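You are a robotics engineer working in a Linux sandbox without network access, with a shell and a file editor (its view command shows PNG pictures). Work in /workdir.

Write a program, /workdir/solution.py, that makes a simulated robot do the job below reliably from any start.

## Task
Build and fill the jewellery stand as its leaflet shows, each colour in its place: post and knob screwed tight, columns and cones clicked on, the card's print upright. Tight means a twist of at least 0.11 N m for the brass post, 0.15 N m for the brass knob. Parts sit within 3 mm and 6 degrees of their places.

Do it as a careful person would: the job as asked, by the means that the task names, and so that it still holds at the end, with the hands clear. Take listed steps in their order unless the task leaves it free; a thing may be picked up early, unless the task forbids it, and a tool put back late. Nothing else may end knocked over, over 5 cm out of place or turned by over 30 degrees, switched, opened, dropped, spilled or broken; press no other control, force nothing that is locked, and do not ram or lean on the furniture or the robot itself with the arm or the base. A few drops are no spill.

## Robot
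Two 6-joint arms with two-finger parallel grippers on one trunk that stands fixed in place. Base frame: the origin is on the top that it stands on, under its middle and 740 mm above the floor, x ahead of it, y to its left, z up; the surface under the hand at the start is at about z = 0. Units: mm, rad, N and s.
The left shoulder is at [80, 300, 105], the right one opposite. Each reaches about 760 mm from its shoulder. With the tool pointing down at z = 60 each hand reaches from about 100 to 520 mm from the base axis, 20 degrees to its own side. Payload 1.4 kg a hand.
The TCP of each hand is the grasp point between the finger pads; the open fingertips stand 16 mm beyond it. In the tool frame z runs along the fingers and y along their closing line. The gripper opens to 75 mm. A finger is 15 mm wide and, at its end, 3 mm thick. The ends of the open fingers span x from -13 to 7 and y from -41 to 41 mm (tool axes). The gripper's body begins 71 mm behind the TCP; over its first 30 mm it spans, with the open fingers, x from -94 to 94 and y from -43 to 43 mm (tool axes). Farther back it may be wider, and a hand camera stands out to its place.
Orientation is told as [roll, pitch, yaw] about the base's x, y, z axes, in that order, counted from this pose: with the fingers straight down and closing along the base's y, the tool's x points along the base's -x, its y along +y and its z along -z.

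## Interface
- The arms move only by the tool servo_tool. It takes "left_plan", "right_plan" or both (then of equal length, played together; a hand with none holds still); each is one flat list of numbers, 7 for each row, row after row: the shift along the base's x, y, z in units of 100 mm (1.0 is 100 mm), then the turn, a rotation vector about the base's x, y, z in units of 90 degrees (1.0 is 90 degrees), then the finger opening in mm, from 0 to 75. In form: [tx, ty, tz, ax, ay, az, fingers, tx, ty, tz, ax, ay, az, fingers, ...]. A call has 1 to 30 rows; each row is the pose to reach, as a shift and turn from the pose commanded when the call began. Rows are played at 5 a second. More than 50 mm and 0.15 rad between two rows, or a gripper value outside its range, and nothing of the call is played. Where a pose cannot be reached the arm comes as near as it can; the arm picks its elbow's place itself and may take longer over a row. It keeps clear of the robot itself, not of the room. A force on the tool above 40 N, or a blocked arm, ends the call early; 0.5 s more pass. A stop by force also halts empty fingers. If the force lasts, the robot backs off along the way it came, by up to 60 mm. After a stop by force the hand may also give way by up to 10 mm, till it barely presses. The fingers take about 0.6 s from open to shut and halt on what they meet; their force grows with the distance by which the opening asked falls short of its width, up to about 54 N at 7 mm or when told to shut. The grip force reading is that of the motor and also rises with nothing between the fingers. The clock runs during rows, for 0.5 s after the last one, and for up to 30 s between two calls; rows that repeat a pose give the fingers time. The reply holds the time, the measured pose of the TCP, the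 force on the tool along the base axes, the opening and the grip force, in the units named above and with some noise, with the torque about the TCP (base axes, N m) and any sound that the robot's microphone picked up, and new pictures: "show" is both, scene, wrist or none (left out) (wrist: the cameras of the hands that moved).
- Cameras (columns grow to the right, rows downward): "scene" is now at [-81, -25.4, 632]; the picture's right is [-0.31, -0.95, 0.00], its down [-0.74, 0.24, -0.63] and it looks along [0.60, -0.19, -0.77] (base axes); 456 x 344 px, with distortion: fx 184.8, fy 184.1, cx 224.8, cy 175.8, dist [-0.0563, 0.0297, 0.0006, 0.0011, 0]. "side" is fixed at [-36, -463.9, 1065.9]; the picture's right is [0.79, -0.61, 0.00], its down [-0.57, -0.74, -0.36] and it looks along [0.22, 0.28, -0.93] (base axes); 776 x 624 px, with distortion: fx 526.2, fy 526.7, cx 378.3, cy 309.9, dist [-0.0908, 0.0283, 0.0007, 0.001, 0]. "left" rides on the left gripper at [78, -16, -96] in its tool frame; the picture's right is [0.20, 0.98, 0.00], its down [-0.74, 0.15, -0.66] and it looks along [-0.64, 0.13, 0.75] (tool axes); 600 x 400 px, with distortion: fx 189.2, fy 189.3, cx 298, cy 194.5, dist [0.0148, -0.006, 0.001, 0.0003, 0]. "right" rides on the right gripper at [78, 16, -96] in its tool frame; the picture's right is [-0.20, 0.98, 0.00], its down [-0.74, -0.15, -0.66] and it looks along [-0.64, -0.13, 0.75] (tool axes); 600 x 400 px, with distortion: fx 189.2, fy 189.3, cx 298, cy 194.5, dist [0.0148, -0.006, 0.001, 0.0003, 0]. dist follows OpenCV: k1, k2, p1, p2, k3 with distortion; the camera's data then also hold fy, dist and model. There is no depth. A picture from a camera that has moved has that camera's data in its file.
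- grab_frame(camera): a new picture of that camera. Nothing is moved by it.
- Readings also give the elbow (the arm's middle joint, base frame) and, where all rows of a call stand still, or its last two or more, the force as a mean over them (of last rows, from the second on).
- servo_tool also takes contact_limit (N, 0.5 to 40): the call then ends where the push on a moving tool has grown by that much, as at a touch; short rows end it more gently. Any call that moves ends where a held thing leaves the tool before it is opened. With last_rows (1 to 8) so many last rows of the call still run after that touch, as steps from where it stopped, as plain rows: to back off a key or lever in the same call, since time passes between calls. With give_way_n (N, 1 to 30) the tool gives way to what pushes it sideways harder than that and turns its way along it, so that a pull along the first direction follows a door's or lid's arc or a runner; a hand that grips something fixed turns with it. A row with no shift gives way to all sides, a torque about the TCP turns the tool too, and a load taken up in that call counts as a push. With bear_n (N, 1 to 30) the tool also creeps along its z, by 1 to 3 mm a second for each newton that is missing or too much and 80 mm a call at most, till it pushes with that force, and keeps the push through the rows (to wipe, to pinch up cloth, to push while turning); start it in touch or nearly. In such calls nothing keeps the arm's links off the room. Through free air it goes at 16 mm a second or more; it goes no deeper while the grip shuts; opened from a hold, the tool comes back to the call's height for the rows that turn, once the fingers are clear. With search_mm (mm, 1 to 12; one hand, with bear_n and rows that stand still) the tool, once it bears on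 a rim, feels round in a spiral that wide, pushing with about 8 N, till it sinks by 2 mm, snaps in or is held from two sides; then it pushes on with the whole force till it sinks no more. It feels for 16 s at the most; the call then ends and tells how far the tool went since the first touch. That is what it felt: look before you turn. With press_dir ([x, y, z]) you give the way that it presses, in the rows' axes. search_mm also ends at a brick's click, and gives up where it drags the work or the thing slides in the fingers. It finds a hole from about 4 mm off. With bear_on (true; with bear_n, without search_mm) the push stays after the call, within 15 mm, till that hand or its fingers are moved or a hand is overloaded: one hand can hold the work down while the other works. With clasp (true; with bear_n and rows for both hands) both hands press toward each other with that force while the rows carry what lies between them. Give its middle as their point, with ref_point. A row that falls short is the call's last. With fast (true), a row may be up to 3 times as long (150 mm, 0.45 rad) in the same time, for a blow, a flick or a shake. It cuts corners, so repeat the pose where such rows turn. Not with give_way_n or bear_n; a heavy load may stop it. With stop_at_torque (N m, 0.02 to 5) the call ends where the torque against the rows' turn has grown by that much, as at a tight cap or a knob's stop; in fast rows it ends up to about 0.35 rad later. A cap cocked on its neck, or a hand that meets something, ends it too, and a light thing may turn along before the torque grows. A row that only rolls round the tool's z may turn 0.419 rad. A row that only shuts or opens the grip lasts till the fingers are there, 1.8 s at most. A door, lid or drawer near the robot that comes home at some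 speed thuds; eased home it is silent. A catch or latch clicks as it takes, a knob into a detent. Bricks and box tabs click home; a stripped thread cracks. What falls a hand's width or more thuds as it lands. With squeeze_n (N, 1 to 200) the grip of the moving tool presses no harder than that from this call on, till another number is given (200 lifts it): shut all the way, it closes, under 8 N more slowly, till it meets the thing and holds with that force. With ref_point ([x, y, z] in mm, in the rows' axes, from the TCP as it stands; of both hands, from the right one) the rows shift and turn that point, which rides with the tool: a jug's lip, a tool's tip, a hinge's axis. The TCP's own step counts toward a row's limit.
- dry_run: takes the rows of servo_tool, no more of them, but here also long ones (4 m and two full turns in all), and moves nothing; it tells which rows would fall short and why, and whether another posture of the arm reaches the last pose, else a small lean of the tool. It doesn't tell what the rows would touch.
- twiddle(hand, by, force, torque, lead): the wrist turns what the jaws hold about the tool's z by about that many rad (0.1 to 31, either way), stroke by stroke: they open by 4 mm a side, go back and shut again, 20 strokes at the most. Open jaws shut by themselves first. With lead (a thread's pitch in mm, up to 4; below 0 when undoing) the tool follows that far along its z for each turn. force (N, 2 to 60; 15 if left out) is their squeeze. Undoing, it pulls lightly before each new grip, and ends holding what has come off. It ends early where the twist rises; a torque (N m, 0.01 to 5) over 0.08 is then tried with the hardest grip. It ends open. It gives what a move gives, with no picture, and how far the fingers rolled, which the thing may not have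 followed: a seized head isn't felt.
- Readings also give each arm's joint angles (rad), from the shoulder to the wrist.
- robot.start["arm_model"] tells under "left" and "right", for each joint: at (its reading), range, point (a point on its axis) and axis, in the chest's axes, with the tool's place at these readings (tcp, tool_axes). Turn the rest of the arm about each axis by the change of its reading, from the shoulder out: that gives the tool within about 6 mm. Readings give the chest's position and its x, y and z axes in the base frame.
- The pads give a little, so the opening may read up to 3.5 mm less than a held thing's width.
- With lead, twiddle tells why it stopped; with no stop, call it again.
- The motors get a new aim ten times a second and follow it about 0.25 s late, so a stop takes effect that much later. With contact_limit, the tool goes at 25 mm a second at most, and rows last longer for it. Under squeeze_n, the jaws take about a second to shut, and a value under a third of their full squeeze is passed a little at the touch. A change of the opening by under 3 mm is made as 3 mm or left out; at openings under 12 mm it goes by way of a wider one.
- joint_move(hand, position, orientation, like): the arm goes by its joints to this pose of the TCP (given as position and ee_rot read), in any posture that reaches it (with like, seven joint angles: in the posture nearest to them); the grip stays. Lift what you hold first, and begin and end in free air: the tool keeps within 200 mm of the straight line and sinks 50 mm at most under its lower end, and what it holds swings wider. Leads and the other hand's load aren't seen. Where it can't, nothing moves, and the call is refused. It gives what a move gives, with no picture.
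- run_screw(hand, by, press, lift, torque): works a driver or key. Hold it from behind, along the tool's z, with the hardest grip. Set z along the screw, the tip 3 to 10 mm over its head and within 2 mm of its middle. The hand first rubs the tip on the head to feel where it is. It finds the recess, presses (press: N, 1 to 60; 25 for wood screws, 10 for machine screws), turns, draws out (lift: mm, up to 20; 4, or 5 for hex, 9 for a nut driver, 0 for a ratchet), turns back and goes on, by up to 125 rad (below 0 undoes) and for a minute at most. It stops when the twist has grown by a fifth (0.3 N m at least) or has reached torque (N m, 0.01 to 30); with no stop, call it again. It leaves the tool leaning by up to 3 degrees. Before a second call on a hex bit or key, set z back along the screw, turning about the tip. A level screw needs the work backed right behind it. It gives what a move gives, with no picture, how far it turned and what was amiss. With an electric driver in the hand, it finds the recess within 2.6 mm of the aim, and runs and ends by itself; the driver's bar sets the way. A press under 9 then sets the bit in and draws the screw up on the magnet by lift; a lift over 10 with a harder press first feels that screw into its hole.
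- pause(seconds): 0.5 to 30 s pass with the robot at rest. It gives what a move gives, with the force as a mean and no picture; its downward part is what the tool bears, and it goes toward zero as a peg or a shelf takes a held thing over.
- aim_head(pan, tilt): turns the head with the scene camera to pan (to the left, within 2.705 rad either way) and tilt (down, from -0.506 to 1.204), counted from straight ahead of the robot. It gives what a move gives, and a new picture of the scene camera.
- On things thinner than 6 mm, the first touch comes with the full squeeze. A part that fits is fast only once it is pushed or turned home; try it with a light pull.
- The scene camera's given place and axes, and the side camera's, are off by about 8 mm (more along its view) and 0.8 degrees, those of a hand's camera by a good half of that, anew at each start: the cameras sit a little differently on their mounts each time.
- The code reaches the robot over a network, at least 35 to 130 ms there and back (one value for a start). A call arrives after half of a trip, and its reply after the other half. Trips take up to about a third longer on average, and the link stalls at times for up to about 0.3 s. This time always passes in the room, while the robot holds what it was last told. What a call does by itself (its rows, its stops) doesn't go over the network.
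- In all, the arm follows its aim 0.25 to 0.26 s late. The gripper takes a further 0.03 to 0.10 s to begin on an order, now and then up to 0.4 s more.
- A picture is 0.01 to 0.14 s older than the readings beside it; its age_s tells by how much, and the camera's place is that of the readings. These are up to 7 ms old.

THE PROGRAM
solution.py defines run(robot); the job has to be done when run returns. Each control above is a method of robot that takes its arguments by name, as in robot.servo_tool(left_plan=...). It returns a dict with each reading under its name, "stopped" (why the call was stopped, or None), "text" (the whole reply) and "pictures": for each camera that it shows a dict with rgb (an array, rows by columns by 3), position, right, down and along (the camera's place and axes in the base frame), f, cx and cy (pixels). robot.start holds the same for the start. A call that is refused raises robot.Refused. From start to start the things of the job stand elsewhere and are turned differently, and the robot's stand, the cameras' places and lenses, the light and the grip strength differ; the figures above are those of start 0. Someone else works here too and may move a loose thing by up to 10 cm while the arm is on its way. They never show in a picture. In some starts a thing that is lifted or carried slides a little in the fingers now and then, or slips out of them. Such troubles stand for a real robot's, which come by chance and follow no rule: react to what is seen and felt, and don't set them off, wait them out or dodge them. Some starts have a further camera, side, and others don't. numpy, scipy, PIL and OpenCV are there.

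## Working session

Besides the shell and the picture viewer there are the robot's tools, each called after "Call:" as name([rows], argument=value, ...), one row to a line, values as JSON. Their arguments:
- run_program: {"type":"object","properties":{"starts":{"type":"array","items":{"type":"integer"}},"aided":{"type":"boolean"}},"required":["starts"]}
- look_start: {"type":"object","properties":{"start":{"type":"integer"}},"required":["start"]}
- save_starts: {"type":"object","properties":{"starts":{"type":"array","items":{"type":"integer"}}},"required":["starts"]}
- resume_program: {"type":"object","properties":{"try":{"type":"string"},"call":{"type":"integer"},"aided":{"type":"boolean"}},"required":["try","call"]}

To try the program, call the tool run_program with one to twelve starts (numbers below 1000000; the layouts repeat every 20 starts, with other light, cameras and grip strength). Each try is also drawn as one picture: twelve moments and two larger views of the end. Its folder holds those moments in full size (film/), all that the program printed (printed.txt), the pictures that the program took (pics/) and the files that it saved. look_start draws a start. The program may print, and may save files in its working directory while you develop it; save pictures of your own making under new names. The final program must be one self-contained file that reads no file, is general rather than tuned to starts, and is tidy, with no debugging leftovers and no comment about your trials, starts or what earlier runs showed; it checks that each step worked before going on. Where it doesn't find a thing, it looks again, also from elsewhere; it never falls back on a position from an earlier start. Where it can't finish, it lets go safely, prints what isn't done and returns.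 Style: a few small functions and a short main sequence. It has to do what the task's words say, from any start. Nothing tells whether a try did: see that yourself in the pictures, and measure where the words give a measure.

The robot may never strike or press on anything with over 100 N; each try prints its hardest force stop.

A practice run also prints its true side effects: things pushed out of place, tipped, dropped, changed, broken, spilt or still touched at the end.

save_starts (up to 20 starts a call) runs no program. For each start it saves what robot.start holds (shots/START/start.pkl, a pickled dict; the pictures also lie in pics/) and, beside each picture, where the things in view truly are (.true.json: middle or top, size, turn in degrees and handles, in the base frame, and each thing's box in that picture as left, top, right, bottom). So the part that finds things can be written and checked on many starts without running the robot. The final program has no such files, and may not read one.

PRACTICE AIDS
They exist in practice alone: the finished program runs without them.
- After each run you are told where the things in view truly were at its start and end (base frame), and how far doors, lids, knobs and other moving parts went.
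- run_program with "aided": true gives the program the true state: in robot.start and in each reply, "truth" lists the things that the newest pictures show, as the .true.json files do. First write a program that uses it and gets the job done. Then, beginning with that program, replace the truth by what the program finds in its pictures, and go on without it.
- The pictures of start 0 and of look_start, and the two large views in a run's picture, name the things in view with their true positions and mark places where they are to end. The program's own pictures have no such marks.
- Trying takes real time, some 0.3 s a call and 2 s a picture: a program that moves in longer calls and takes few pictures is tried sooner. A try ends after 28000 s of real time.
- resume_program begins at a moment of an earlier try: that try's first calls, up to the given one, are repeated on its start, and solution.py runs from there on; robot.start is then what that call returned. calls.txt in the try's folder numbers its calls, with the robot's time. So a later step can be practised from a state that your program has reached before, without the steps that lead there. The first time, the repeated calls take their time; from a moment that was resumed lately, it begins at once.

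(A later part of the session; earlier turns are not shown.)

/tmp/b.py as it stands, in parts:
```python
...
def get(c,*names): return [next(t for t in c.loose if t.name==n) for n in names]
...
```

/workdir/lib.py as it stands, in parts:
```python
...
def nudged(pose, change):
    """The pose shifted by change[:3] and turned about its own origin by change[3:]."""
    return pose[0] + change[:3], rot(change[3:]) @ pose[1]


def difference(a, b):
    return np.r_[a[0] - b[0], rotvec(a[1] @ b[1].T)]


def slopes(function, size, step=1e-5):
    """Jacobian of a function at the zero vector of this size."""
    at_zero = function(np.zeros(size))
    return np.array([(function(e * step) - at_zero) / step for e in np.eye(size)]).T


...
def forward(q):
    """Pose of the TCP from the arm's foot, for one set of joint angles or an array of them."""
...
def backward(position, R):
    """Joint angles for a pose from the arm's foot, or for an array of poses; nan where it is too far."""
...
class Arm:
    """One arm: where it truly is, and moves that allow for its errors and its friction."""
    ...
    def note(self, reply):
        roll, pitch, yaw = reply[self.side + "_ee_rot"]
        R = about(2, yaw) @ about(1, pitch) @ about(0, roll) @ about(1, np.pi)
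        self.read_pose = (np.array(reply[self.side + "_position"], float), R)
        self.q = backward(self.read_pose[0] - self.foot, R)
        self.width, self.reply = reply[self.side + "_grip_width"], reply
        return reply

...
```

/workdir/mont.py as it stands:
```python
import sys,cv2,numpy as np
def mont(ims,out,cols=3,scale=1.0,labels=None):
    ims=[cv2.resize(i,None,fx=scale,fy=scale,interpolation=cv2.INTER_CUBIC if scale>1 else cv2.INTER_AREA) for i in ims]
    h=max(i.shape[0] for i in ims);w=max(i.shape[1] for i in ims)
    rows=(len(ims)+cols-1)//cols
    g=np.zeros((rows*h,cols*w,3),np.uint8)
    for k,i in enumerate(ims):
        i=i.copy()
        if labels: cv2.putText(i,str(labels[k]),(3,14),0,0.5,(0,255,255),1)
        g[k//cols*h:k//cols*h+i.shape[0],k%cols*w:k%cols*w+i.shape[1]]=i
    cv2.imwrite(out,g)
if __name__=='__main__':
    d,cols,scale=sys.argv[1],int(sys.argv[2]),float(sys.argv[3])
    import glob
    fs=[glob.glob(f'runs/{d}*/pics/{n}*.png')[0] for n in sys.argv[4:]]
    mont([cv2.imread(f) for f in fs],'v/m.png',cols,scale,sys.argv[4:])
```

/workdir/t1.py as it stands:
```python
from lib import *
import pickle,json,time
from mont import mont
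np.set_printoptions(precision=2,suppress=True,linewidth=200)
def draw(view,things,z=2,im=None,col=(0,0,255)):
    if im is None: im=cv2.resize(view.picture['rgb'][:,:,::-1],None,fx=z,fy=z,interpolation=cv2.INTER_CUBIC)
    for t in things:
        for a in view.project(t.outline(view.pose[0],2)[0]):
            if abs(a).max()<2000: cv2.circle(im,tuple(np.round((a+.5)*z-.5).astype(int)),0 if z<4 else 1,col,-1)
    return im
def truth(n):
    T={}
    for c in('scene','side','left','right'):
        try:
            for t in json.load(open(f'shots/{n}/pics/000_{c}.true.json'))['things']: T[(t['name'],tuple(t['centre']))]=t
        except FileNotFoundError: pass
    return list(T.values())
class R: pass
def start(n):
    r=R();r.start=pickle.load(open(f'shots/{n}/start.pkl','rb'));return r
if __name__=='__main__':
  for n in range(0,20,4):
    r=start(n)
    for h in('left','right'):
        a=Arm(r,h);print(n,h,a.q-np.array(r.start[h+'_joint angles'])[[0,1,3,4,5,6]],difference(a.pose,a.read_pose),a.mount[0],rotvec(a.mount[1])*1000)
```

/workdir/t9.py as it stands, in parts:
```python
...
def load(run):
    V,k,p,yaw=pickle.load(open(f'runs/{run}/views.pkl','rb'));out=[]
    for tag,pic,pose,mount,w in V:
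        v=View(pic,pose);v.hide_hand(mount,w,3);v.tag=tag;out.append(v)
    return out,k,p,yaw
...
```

```bash
cd /workdir; cat > calls.py <<'E'
import pickle,sys,glob
L=pickle.load(open(glob.glob(f'runs/{sys.argv[1]}*/log.pkl')[0],'rb'))
a,b=int(sys.argv[2]),int(sys.argv[3])
for i,(n,k,r) in list(enumerate(L,1))[a-1:b]:
    s='left' if 'left_plan' in k or k.get('hand')=='left' else 'right'
    if s+'_position' not in r: print(i,n);continue
    p=k.get(s+'_plan',[]);o={x:y for x,y in k.items() if 'plan' not in x}
    print(i,n[:5],s[0],len(p)//7,[round(x*100) for x in p[-7:-4]],o,'t',r['time'],r[s+'_position'],'F',r[s+'_force'],'w',r[s+'_grip_width'],r['stopped'] or '',[l[-110:] for l in r['text'].split('\n') if not l.startswith(('left_','right_','chest','head','time')) and 'allow a turn' not in l] or '')
E
python3 calls.py 008 9 30; ls runs/008_start1/pics | grep png | tr '\n' ' '; python3 mont.py 008 3 0.85 009_r 011_r 015_r 016_r 017_r 018_r 022_r 024_r 025_r
```

```text
9 servo r 11 [270, -221, -62] {'show': 'wrist'} t 25.0 [435.0, -658.6, 137.5] F [-6.0, 4.5, -3.1] w 49.9  
10 servo r 2 [-13, -3, -2] {} t 26.2 [427.8, -661.9, 119.5] F [5.6, -5.0, 2.5] w 49.9  
11 servo r 4 [0, 0, -27] {'show': 'wrist'} t 27.6 [426.2, -660.4, 93.4] F [5.8, -5.2, 1.2] w 49.9  
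12 servo r 2 [2, -6, 10] {} t 28.7 [425.9, -662.1, 94.6] F [1.1, -0.5, -1.8] w 49.9  
13 servo r 2 [-4, 4, -2] {} t 29.8 [425.6, -662.6, 98.6] F [2.9, -2.5, -0.3] w 49.9  
14 servo r 2 [0, 0, 0] {} t 30.8 [425.5, -662.7, 98.7] F [3.7, -2.3, -0.7] w 49.9  
15 servo r 5 [0, 0, 0] {'show': 'wrist'} t 32.6 [425.4, -662.9, 98.9] F [1.6, -2.0, -0.5] w 20.2  
16 servo r 5 [-1, 1, 17] {'show': 'wrist'} t 34.2 [424.1, -661.6, 132.3] F [-5.9, 5.1, -4.5] w 20.2  
17 servo r 17 [-80, 427, -1] {'show': 'wrist'} t 38.4 [339.5, -238.6, 125.5] F [2.7, 0.8, 1.2] w 20.2  
18 servo r 3 [1, -3, -10] {'show': 'wrist'} t 39.7 [343.1, -239.0, 118.0] F [3.1, 0.5, 1.4] w 20.2  
19 servo r 2 [-1, -4, -2] {} t 40.8 [343.3, -240.7, 117.7] F [2.7, 1.3, 3.7] w 20.2  
20 servo r 2 [-1, 3, 0] {} t 41.8 [343.2, -239.2, 117.8] F [1.5, -0.2, 1.8] w 20.2  
21 servo r 2 [0, 0, 0] {} t 42.8 [343.3, -240.2, 117.7] F [1.0, 1.0, 1.2] w 20.2  
22 servo r 2 [0, 0, 0] {'bear_n': 8, 'search_mm': 5, 'press_dir': [0, 0, -1], 'show': 'wrist'} t 60.2 [337.2, -244.6, 116.6] F [2.1, -0.1, 9.1] w 20.2  ['the right tool went since the first touch: [-3.6, -4.3, -1.0]']
23 servo r 3 [0, 0, 0] {} t 61.6 [310.5, -255.9, 89.5] F [0.0, -1.2, 1.9] w 50.1  
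24 servo r 6 [-29, -5, -1] {'show': 'wrist'} t 63.4 [273.2, -261.7, 74.2] F [0.1, 0.2, -3.1] w 50.1  
25 servo r 6 [42, 11, 21] {'show': 'wrist'} t 65.3 [314.8, -252.3, 101.4] F [-3.5, -1.2, -2.0] w 50.1  
26 servo r 11 [6, 4, -21] {} t 68.2 [320.4, -251.5, 83.6] F [-4.6, -1.3, -1.4] w 50.1  
27 servo r 4 [-5, -1, 8] {} t 69.6 [317.3, -252.3, 82.5] F [-0.2, -0.8, -2.2] w 50.1  
28 servo r 4 [0, 0, 0] {} t 71.0 [316.0, -251.6, 81.8] F [0.7, -0.7, -2.4] w 50.1  
29 servo r 4 [1, -3, 0] {} t 72.6 [318.7, -252.0, 84.4] F [-0.6, 0.8, -2.6] w 50.1  
30 twidd r 0 [] {'hand': 'right', 'by': 20, 'lead': 1.0, 'torque': 0.2} t 77.9 [318.6, -251.6, 84.9] F [1.6, 1.6, -1.3] w 0.0 the jaws are shut, and hold nothing ['fingers rolled: 0.0', 'strokes: 0', 'stopped: the jaws are shut, and hold nothing']
000_left.png 000_right.png 000_scene.png 000_side.png 002_right.png 004_right.png 005_right.png 006_right.png 008_right.png 009_right.png 010_right.png 012_right.png 014_right.png 019_right.png 020_right.png 022_right.png 023_right.png 028_right.png 031_right.png 032_right.png 041_right.png 043_right.png 045_right.png 048_right.png Traceback (most recent call last):
  File "/workdir/mont.py", line 15, in <module>
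    fs=[glob.glob(f'runs/{d}*/pics/{n}*.png')[0] for n in sys.argv[4:]]
        ~~~~~~~~~~~~~~~~~~~~~~~~~~~~~~~~~~~~~^^^
IndexError: list index out of range
```

View /workdir/v/m.png

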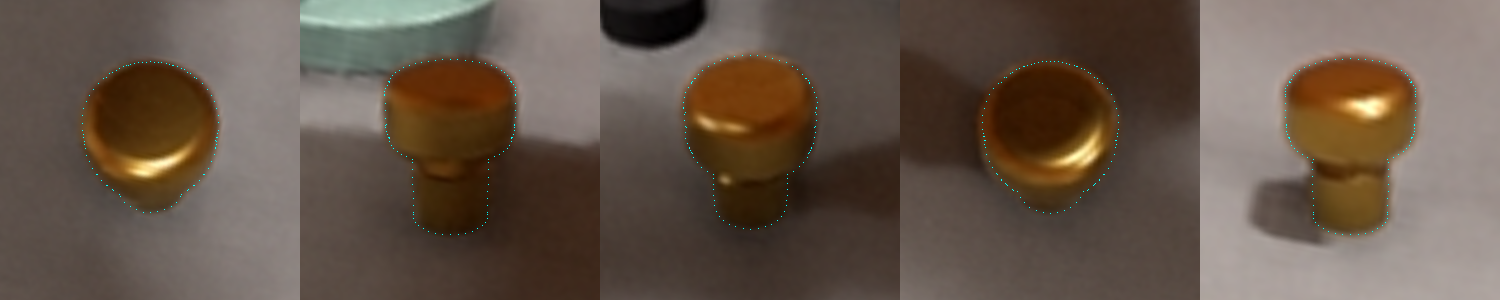

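```bash
cd /workdir; python3 mont.py 008 3 0.85 012_r 014_r 019_r 020_r 022_r 023_r 028_r 031_r 032_r; cat > t11.py <<'E'
from t1 import *
def jac(q):
    p=forward(q);return slopes(lambda d:difference(forward(q+d),p),6)
for n in(1,3,7):
    r=start(n);a=Arm(r,'right');X=[];Y=[]
    for t,x in pickle.load(open(f'runs/004_start{n}/log.pkl','rb')):
        if t[0]!='play' or 'reach' in x['text']: continue
        a.note(x);aim=backward(t[2]-a.foot,t[3]);w=np.r_[np.array(x['right_force'])/1000,x['right_moment']]
        X.append(aim-a.q);Y.append(-jac(a.q).T@w)
    X=np.array(X);Y=np.array(Y)
    for j in range(6):
        A=np.c_[X[:,j],np.ones(len(X))];k=np.linalg.lstsq(A,Y[:,j],rcond=None)[0];print('%.1f %.2f (%.1f mrad)'%(k[0],k[1],1e3*np.std(Y[:,j]-A@k)/k[0]),end=' | ')
    print()
E
python3 t11.py
```

```text
18.3 0.03 (9.0 mrad) | -18.0 -0.13 (-14.4 mrad) | 74.9 -0.01 (7.3 mrad) | -41.5 -0.03 (-15.5 mrad) | -5.2 -0.03 (-25.2 mrad) | 4.7 0.01 (20.0 mrad) | 
20.5 0.01 (6.9 mrad) | -22.0 -0.11 (-10.2 mrad) | 85.2 -0.07 (5.0 mrad) | -46.1 -0.10 (-12.6 mrad) | -4.3 0.00 (-31.0 mrad) | 4.7 0.00 (19.7 mrad) | 
19.6 -0.01 (8.3 mrad) | -16.4 -0.07 (-17.4 mrad) | 74.9 -0.01 (8.1 mrad) | -30.6 -0.11 (-20.6 mrad) | -5.0 0.01 (-27.4 mrad) | 5.0 0.00 (18.0 mrad) | 
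```

View /workdir/v/m.png

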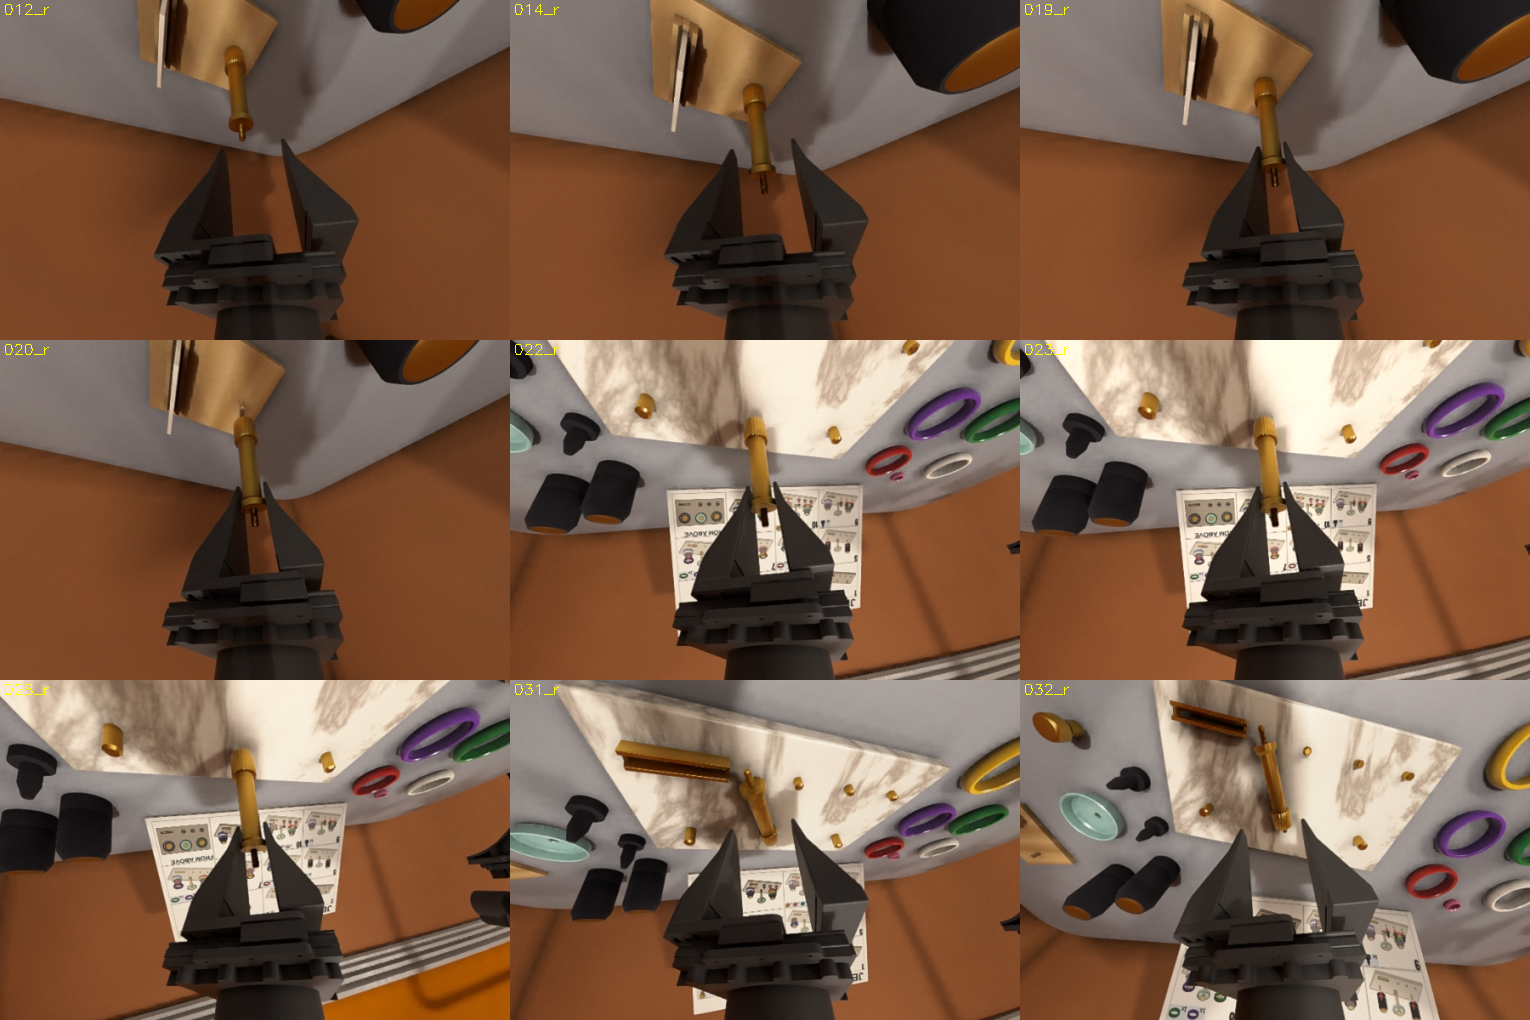

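```bash
cd /workdir; cat > t11.py <<'E'
from t1 import *
def jac(q):
    p=forward(q);J=slopes(lambda d:difference(forward(q+d),p),6);J[:3]/=1000;return J
D=[]
for n in(1,3,7):
    r=start(n);a=Arm(r,'right')
    for t,x in pickle.load(open(f'runs/004_start{n}/log.pkl','rb')):
        if t[0]!='play' or 'reach' in x['text']: continue
        a.note(x);aim=backward(t[2]-a.foot,t[3]);D.append((n,aim-a.q,jac(a.q),np.r_[x['right_force'],x['right_moment']],a.q))
lag=np.array([d[1] for d in D]);W=np.array([d[3] for d in D]);J=np.array([d[2] for d in D])
print('std',W.std(0))
for name,tau in(('full',np.einsum('nij,ni->nj',J,W)),('force only',np.einsum('nij,ni->nj',J[:,:3],W[:,:3])),('moment only',np.einsum('nij,ni->nj',J[:,3:],W[:,3:]))):
    K=np.linalg.lstsq(lag,-tau,rcond=None)[0];print(name);print(K.T.round(1));print('res',(-tau-lag@K).std(0),tau.std(0))
E
python3 t11.py
```

```text
std [3.13 1.72 1.71 0.05 0.04 0.04]
full
[[ 19.2  -2.4  -1.2  -0.1   3.2  -1.6]
 [  1.5   2.   22.4  -1.2   1.7  -4.4]
 [  3.9 -30.   50.2   0.1   1.7 -11.3]
 [  4.2 -29.1  23.8   4.1   1.2  -7.2]
 [-13.2   1.3   3.9   2.1   2.5  -1.3]
 [  1.5   2.3  -1.8  -1.1   0.1   2.9]]
res [0.16 0.19 0.45 0.28 0.1  0.08] [0.21 0.36 1.2  0.75 0.15 0.12]
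force only
[[ 18.4  -2.2  -0.8   0.4   3.5   1. ]
 [  1.5   1.4  22.   -4.8   1.7  -4.5]
 [  4.  -30.5  49.8  -3.4   1.7 -11.5]
 [  4.2 -29.6  23.4   0.6   1.2  -7.3]
 [-12.6   1.2   3.8   1.7  -1.1  -1.3]
 [  2.4   2.1  -2.2  -1.5  -0.1   0.2]]
res [0.16 0.2  0.46 0.28 0.1  0.07] [0.23 0.39 1.23 0.78 0.16 0.09]
moment only
[[ 0.8 -0.2 -0.4 -0.5 -0.3 -2.6]
 [-0.1  0.6  0.4  3.5  0.1  0.1]
 [-0.1  0.6  0.4  3.5  0.1  0.1]
 [-0.1  0.6  0.4  3.5  0.1  0.1]
 [-0.6  0.1  0.1  0.4  3.7  0. ]
 [-0.9  0.2  0.4  0.4  0.3  2.6]]
res [0.02 0.03 0.03 0.03 0.02 0.02] [0.04 0.05 0.05 0.05 0.05 0.04]
```

```bash
cd /workdir; cat > replay.py <<'E'
from t1 import *
import glob,sys
def replay(run,side='right'):
    d=glob.glob(f'runs/{run}*')[0];L=pickle.load(open(d+'/log.pkl','rb'));n=int(d.split('start')[1])
    r=start(n);a=Arm(r,side);cmd=forward(a.q);out=[]
    for i,(name,k,x) in enumerate(L,1):
        if side+'_plan' in k:
            row=np.array(k[side+'_plan'][-7:]);cmd=nudged(cmd,np.r_[row[:3]*100,row[3:6]*np.pi/2]);q0=a.q;a.note(x)
            out.append((i,q0,a.q,backward(*cmd),x))
    return out
if __name__=='__main__':
    np.set_printoptions(precision=0)
    for i,q0,q,aim,x in replay(sys.argv[1])[:int(sys.argv[2])]: print(i,'r%.0f'%np.hypot(*forward(q)[0][:2]),'moved',np.clip((q-q0)*1e3,-99,99),'lag',(aim-q)*1e3,x['right_force'])
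E
python3 replay.py 008 21; python3 replay.py 007 16 | tail -8
```

```text
1 r351 moved [ 15. -99. -99.  55.  34.   9.] lag [  7.   2. -21.  13.  13.  13.] [-0.2, -1.5, 0.2]
2 r178 moved [ 99. -99.  99.  27. -69.  99.] lag [-10. -17.  21.   0. -12.   7.] [1.5, -0.4, 2.4]
3 r238 moved [ 96.  99. -48. -41.  99.  99.] lag [  7.  14. -23.  -6.  10.  19.] [-2.3, -2.3, -2.4]
4 r233 moved [ 99. -60.  41.  57.  99.  99.] lag [ 9. -9. 12. 10. 15. 24.] [2.2, 0.8, 1.6]
5 r274 moved [-99.  99. -99. -99. -99. -99.] lag [  4.  13. -19.  -5. -11.  -8.] [-2.5, 0.2, -1.9]
6 r263 moved [-99. -99.  74.  99. -99. -99.] lag [ -7. -11.  11.   8. -13. -17.] [2.5, -0.2, 0.6]
7 r262 moved [ 99.  26. -22. -58.  99.  99.] lag [  5.  14. -17.  -9.  13.  20.] [-2.5, -0.9, -2.6]
8 r181 moved [-99. -99.  99.  64.  99.  99.] lag [-6. -5.  9.  5. 10. 15.] [1.4, 0.2, 2.7]
9 r519 moved [ 99.  99. -99. -99.  30.  99.] lag [  4.   7.   1. -21.   8.  12.] [-6.0, 4.5, -3.1]
10 r516 moved [-16.   1.  63. -36.  -8. -12.] lag [ -7. -40.  21. -22. -12. -12.] [5.6, -5.0, 2.5]
11 r514 moved [ -1. -32.  99. -99.  -3.  -4.] lag [ -6. -27.   4. -14.  -9.  -8.] [5.8, -5.2, 1.2]
12 r515 moved [-3. -1. -2. -2.  1. -0.] lag [ -9. -27. -22. -12.  -9.  -8.] [1.1, -0.5, -1.8]
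13 r515 moved [-1. -9.  1. -2. -1.  1.] lag [ -7. -18. -24.  13.  -9.  -8.] [2.9, -2.5, -0.3]
14 r515 moved [ 0.  0. -0.  0.  2.  1.] lag [ -7. -18. -23.  13. -10.  -9.] [3.7, -2.3, -0.7]
15 r515 moved [-2.  0. -2.  1. -5. -2.] lag [ -6. -18. -22.  12.  -5.  -8.] [1.6, -2.0, -0.5]
16 r513 moved [  1.  25. -99.  99.   2.  -0.] lag [ -6.  15. -21.  10.  -7.  -7.] [-5.9, 5.1, -4.5]
17 r286 moved [ 99. -99.  99. -99. -41. -57.] lag [ -1. -17.   4. -25.  -7.  -9.] [2.7, 0.8, 1.2]
18 r290 moved [ -1.  -0.  35. -51.   8.  12.] lag [  0. -15.   9. -19.   9.   8.] [3.1, 0.5, 1.4]
19 r289 moved [-5. -7.  9. -9. -0. -3.] lag [ -3. -12.  11. -15.   9. -11.] [2.7, 1.3, 3.7]
20 r290 moved [ 6.  1. -1.  0.  3.  1.] lag [  2. -13.  12. -15.   6. -13.] [1.5, -0.2, 1.8]
21 r290 moved [-6. -2.  2. -2. -6. -3.] lag [ -3. -11.   9. -13.  -9. -10.] [1.0, 1.0, 1.2]
9 r265 moved [ 99.  99.  99. -99.  23.  99.] lag [-1. 17.  5. -8.  6. 10.] [0.1, -0.4, 1.5]
10 r268 moved [ -3.  36.  62. -99.  -1.  -3.] lag [ -9.  10.  14.  -8. -12. -10.] [-0.6, 0.8, 2.2]
11 r267 moved [  0.   1.  11. -14.  -1.   3.] lag [-11.  12.  11.  -6. -12.  11.] [-0.3, -0.1, 1.6]
12 r268 moved [-1.  3.  2. -4. -2. -1.] lag [-10.  12.  14. -10. -10. -12.] [-0.2, 0.7, 3.0]
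13 r267 moved [-1.  1.  3. -3.  1. -3.] lag [ -9.  14.  17. -14. -11. -10.] [0.9, 2.1, 6.2]
14 r267 moved [-2. -0.  1. -1. -2.  2.] lag [ -7.  17.  21. -21.  -9.  12.] [2.4, 0.1, 6.6]
15 r267 moved [-1.  0.  0. -0.  1. -1.] lag [ -6.  21.  28. -33.  12.  13.] [1.1, 1.7, 8.9]
16 r267 moved [ 0.  0.  1. -1.  0.  0.] lag [ -6.  25.  35. -44.  12.  13.] [1.4, 1.6, 11.6]
```

```bash
cd /workdir && ls && cat build.sh && wc -l src/*.py *.py
```

```text
D.pkl
Derr.pkl
F.pkl
G.pkl
V.pkl
__pycache__
an1.py
base0.py
base1.py
body.py
build.sh
calls.py
cam.py
dev.py
devlog.py
eng.py
err1.py
fing.py
hull.py
kin.py
leaf.py
lib.py
lib0.py
mont.py
mount.pkl
pics
replay.py
runs
shapefit.py
shots
solution.py
src
start0
t1.py
t10.py
t11.py
t2.py
t3.py
t4.py
t5.py
t6.py
t7.py
t8.py
t9.py
v
x1.py
x2.py
x2b.py
#!/bin/bash
# usage: build.sh [body]   (default: src/z_main.py)
cd /workdir
cat src/[a-y]_*.py > lib.py
cat lib.py ${1:-src/z_main.py} > solution.py
python3 -m py_compile solution.py
    90 src/a_geom.py
   188 src/b_shapes.py
   217 src/c_vision.py
   209 src/d_arm.py
    75 src/e_plan.py
    63 src/f_cell.py
    51 src/g_hand.py
    15 an1.py
    74 base0.py
    25 base1.py
    19 body.py
     8 calls.py
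    17 cam.py
    48 dev.py
    16 devlog.py
    86 eng.py
    36 err1.py
    68 fing.py
    28 hull.py
    30 kin.py
    35 leaf.py
   893 lib.py
     5 lib0.py
    16 mont.py
    13 replay.py
    50 shapefit.py
  1006 solution.py
    25 t1.py
    29 t10.py
    13 t11.py
    10 t2.py
    19 t3.py
    11 t4.py
    28 t5.py
    14 t6.py
    18 t7.py
    19 t8.py
    12 t9.py
    36 x1.py
    75 x2.py
    22 x2b.py
  3712 total
```

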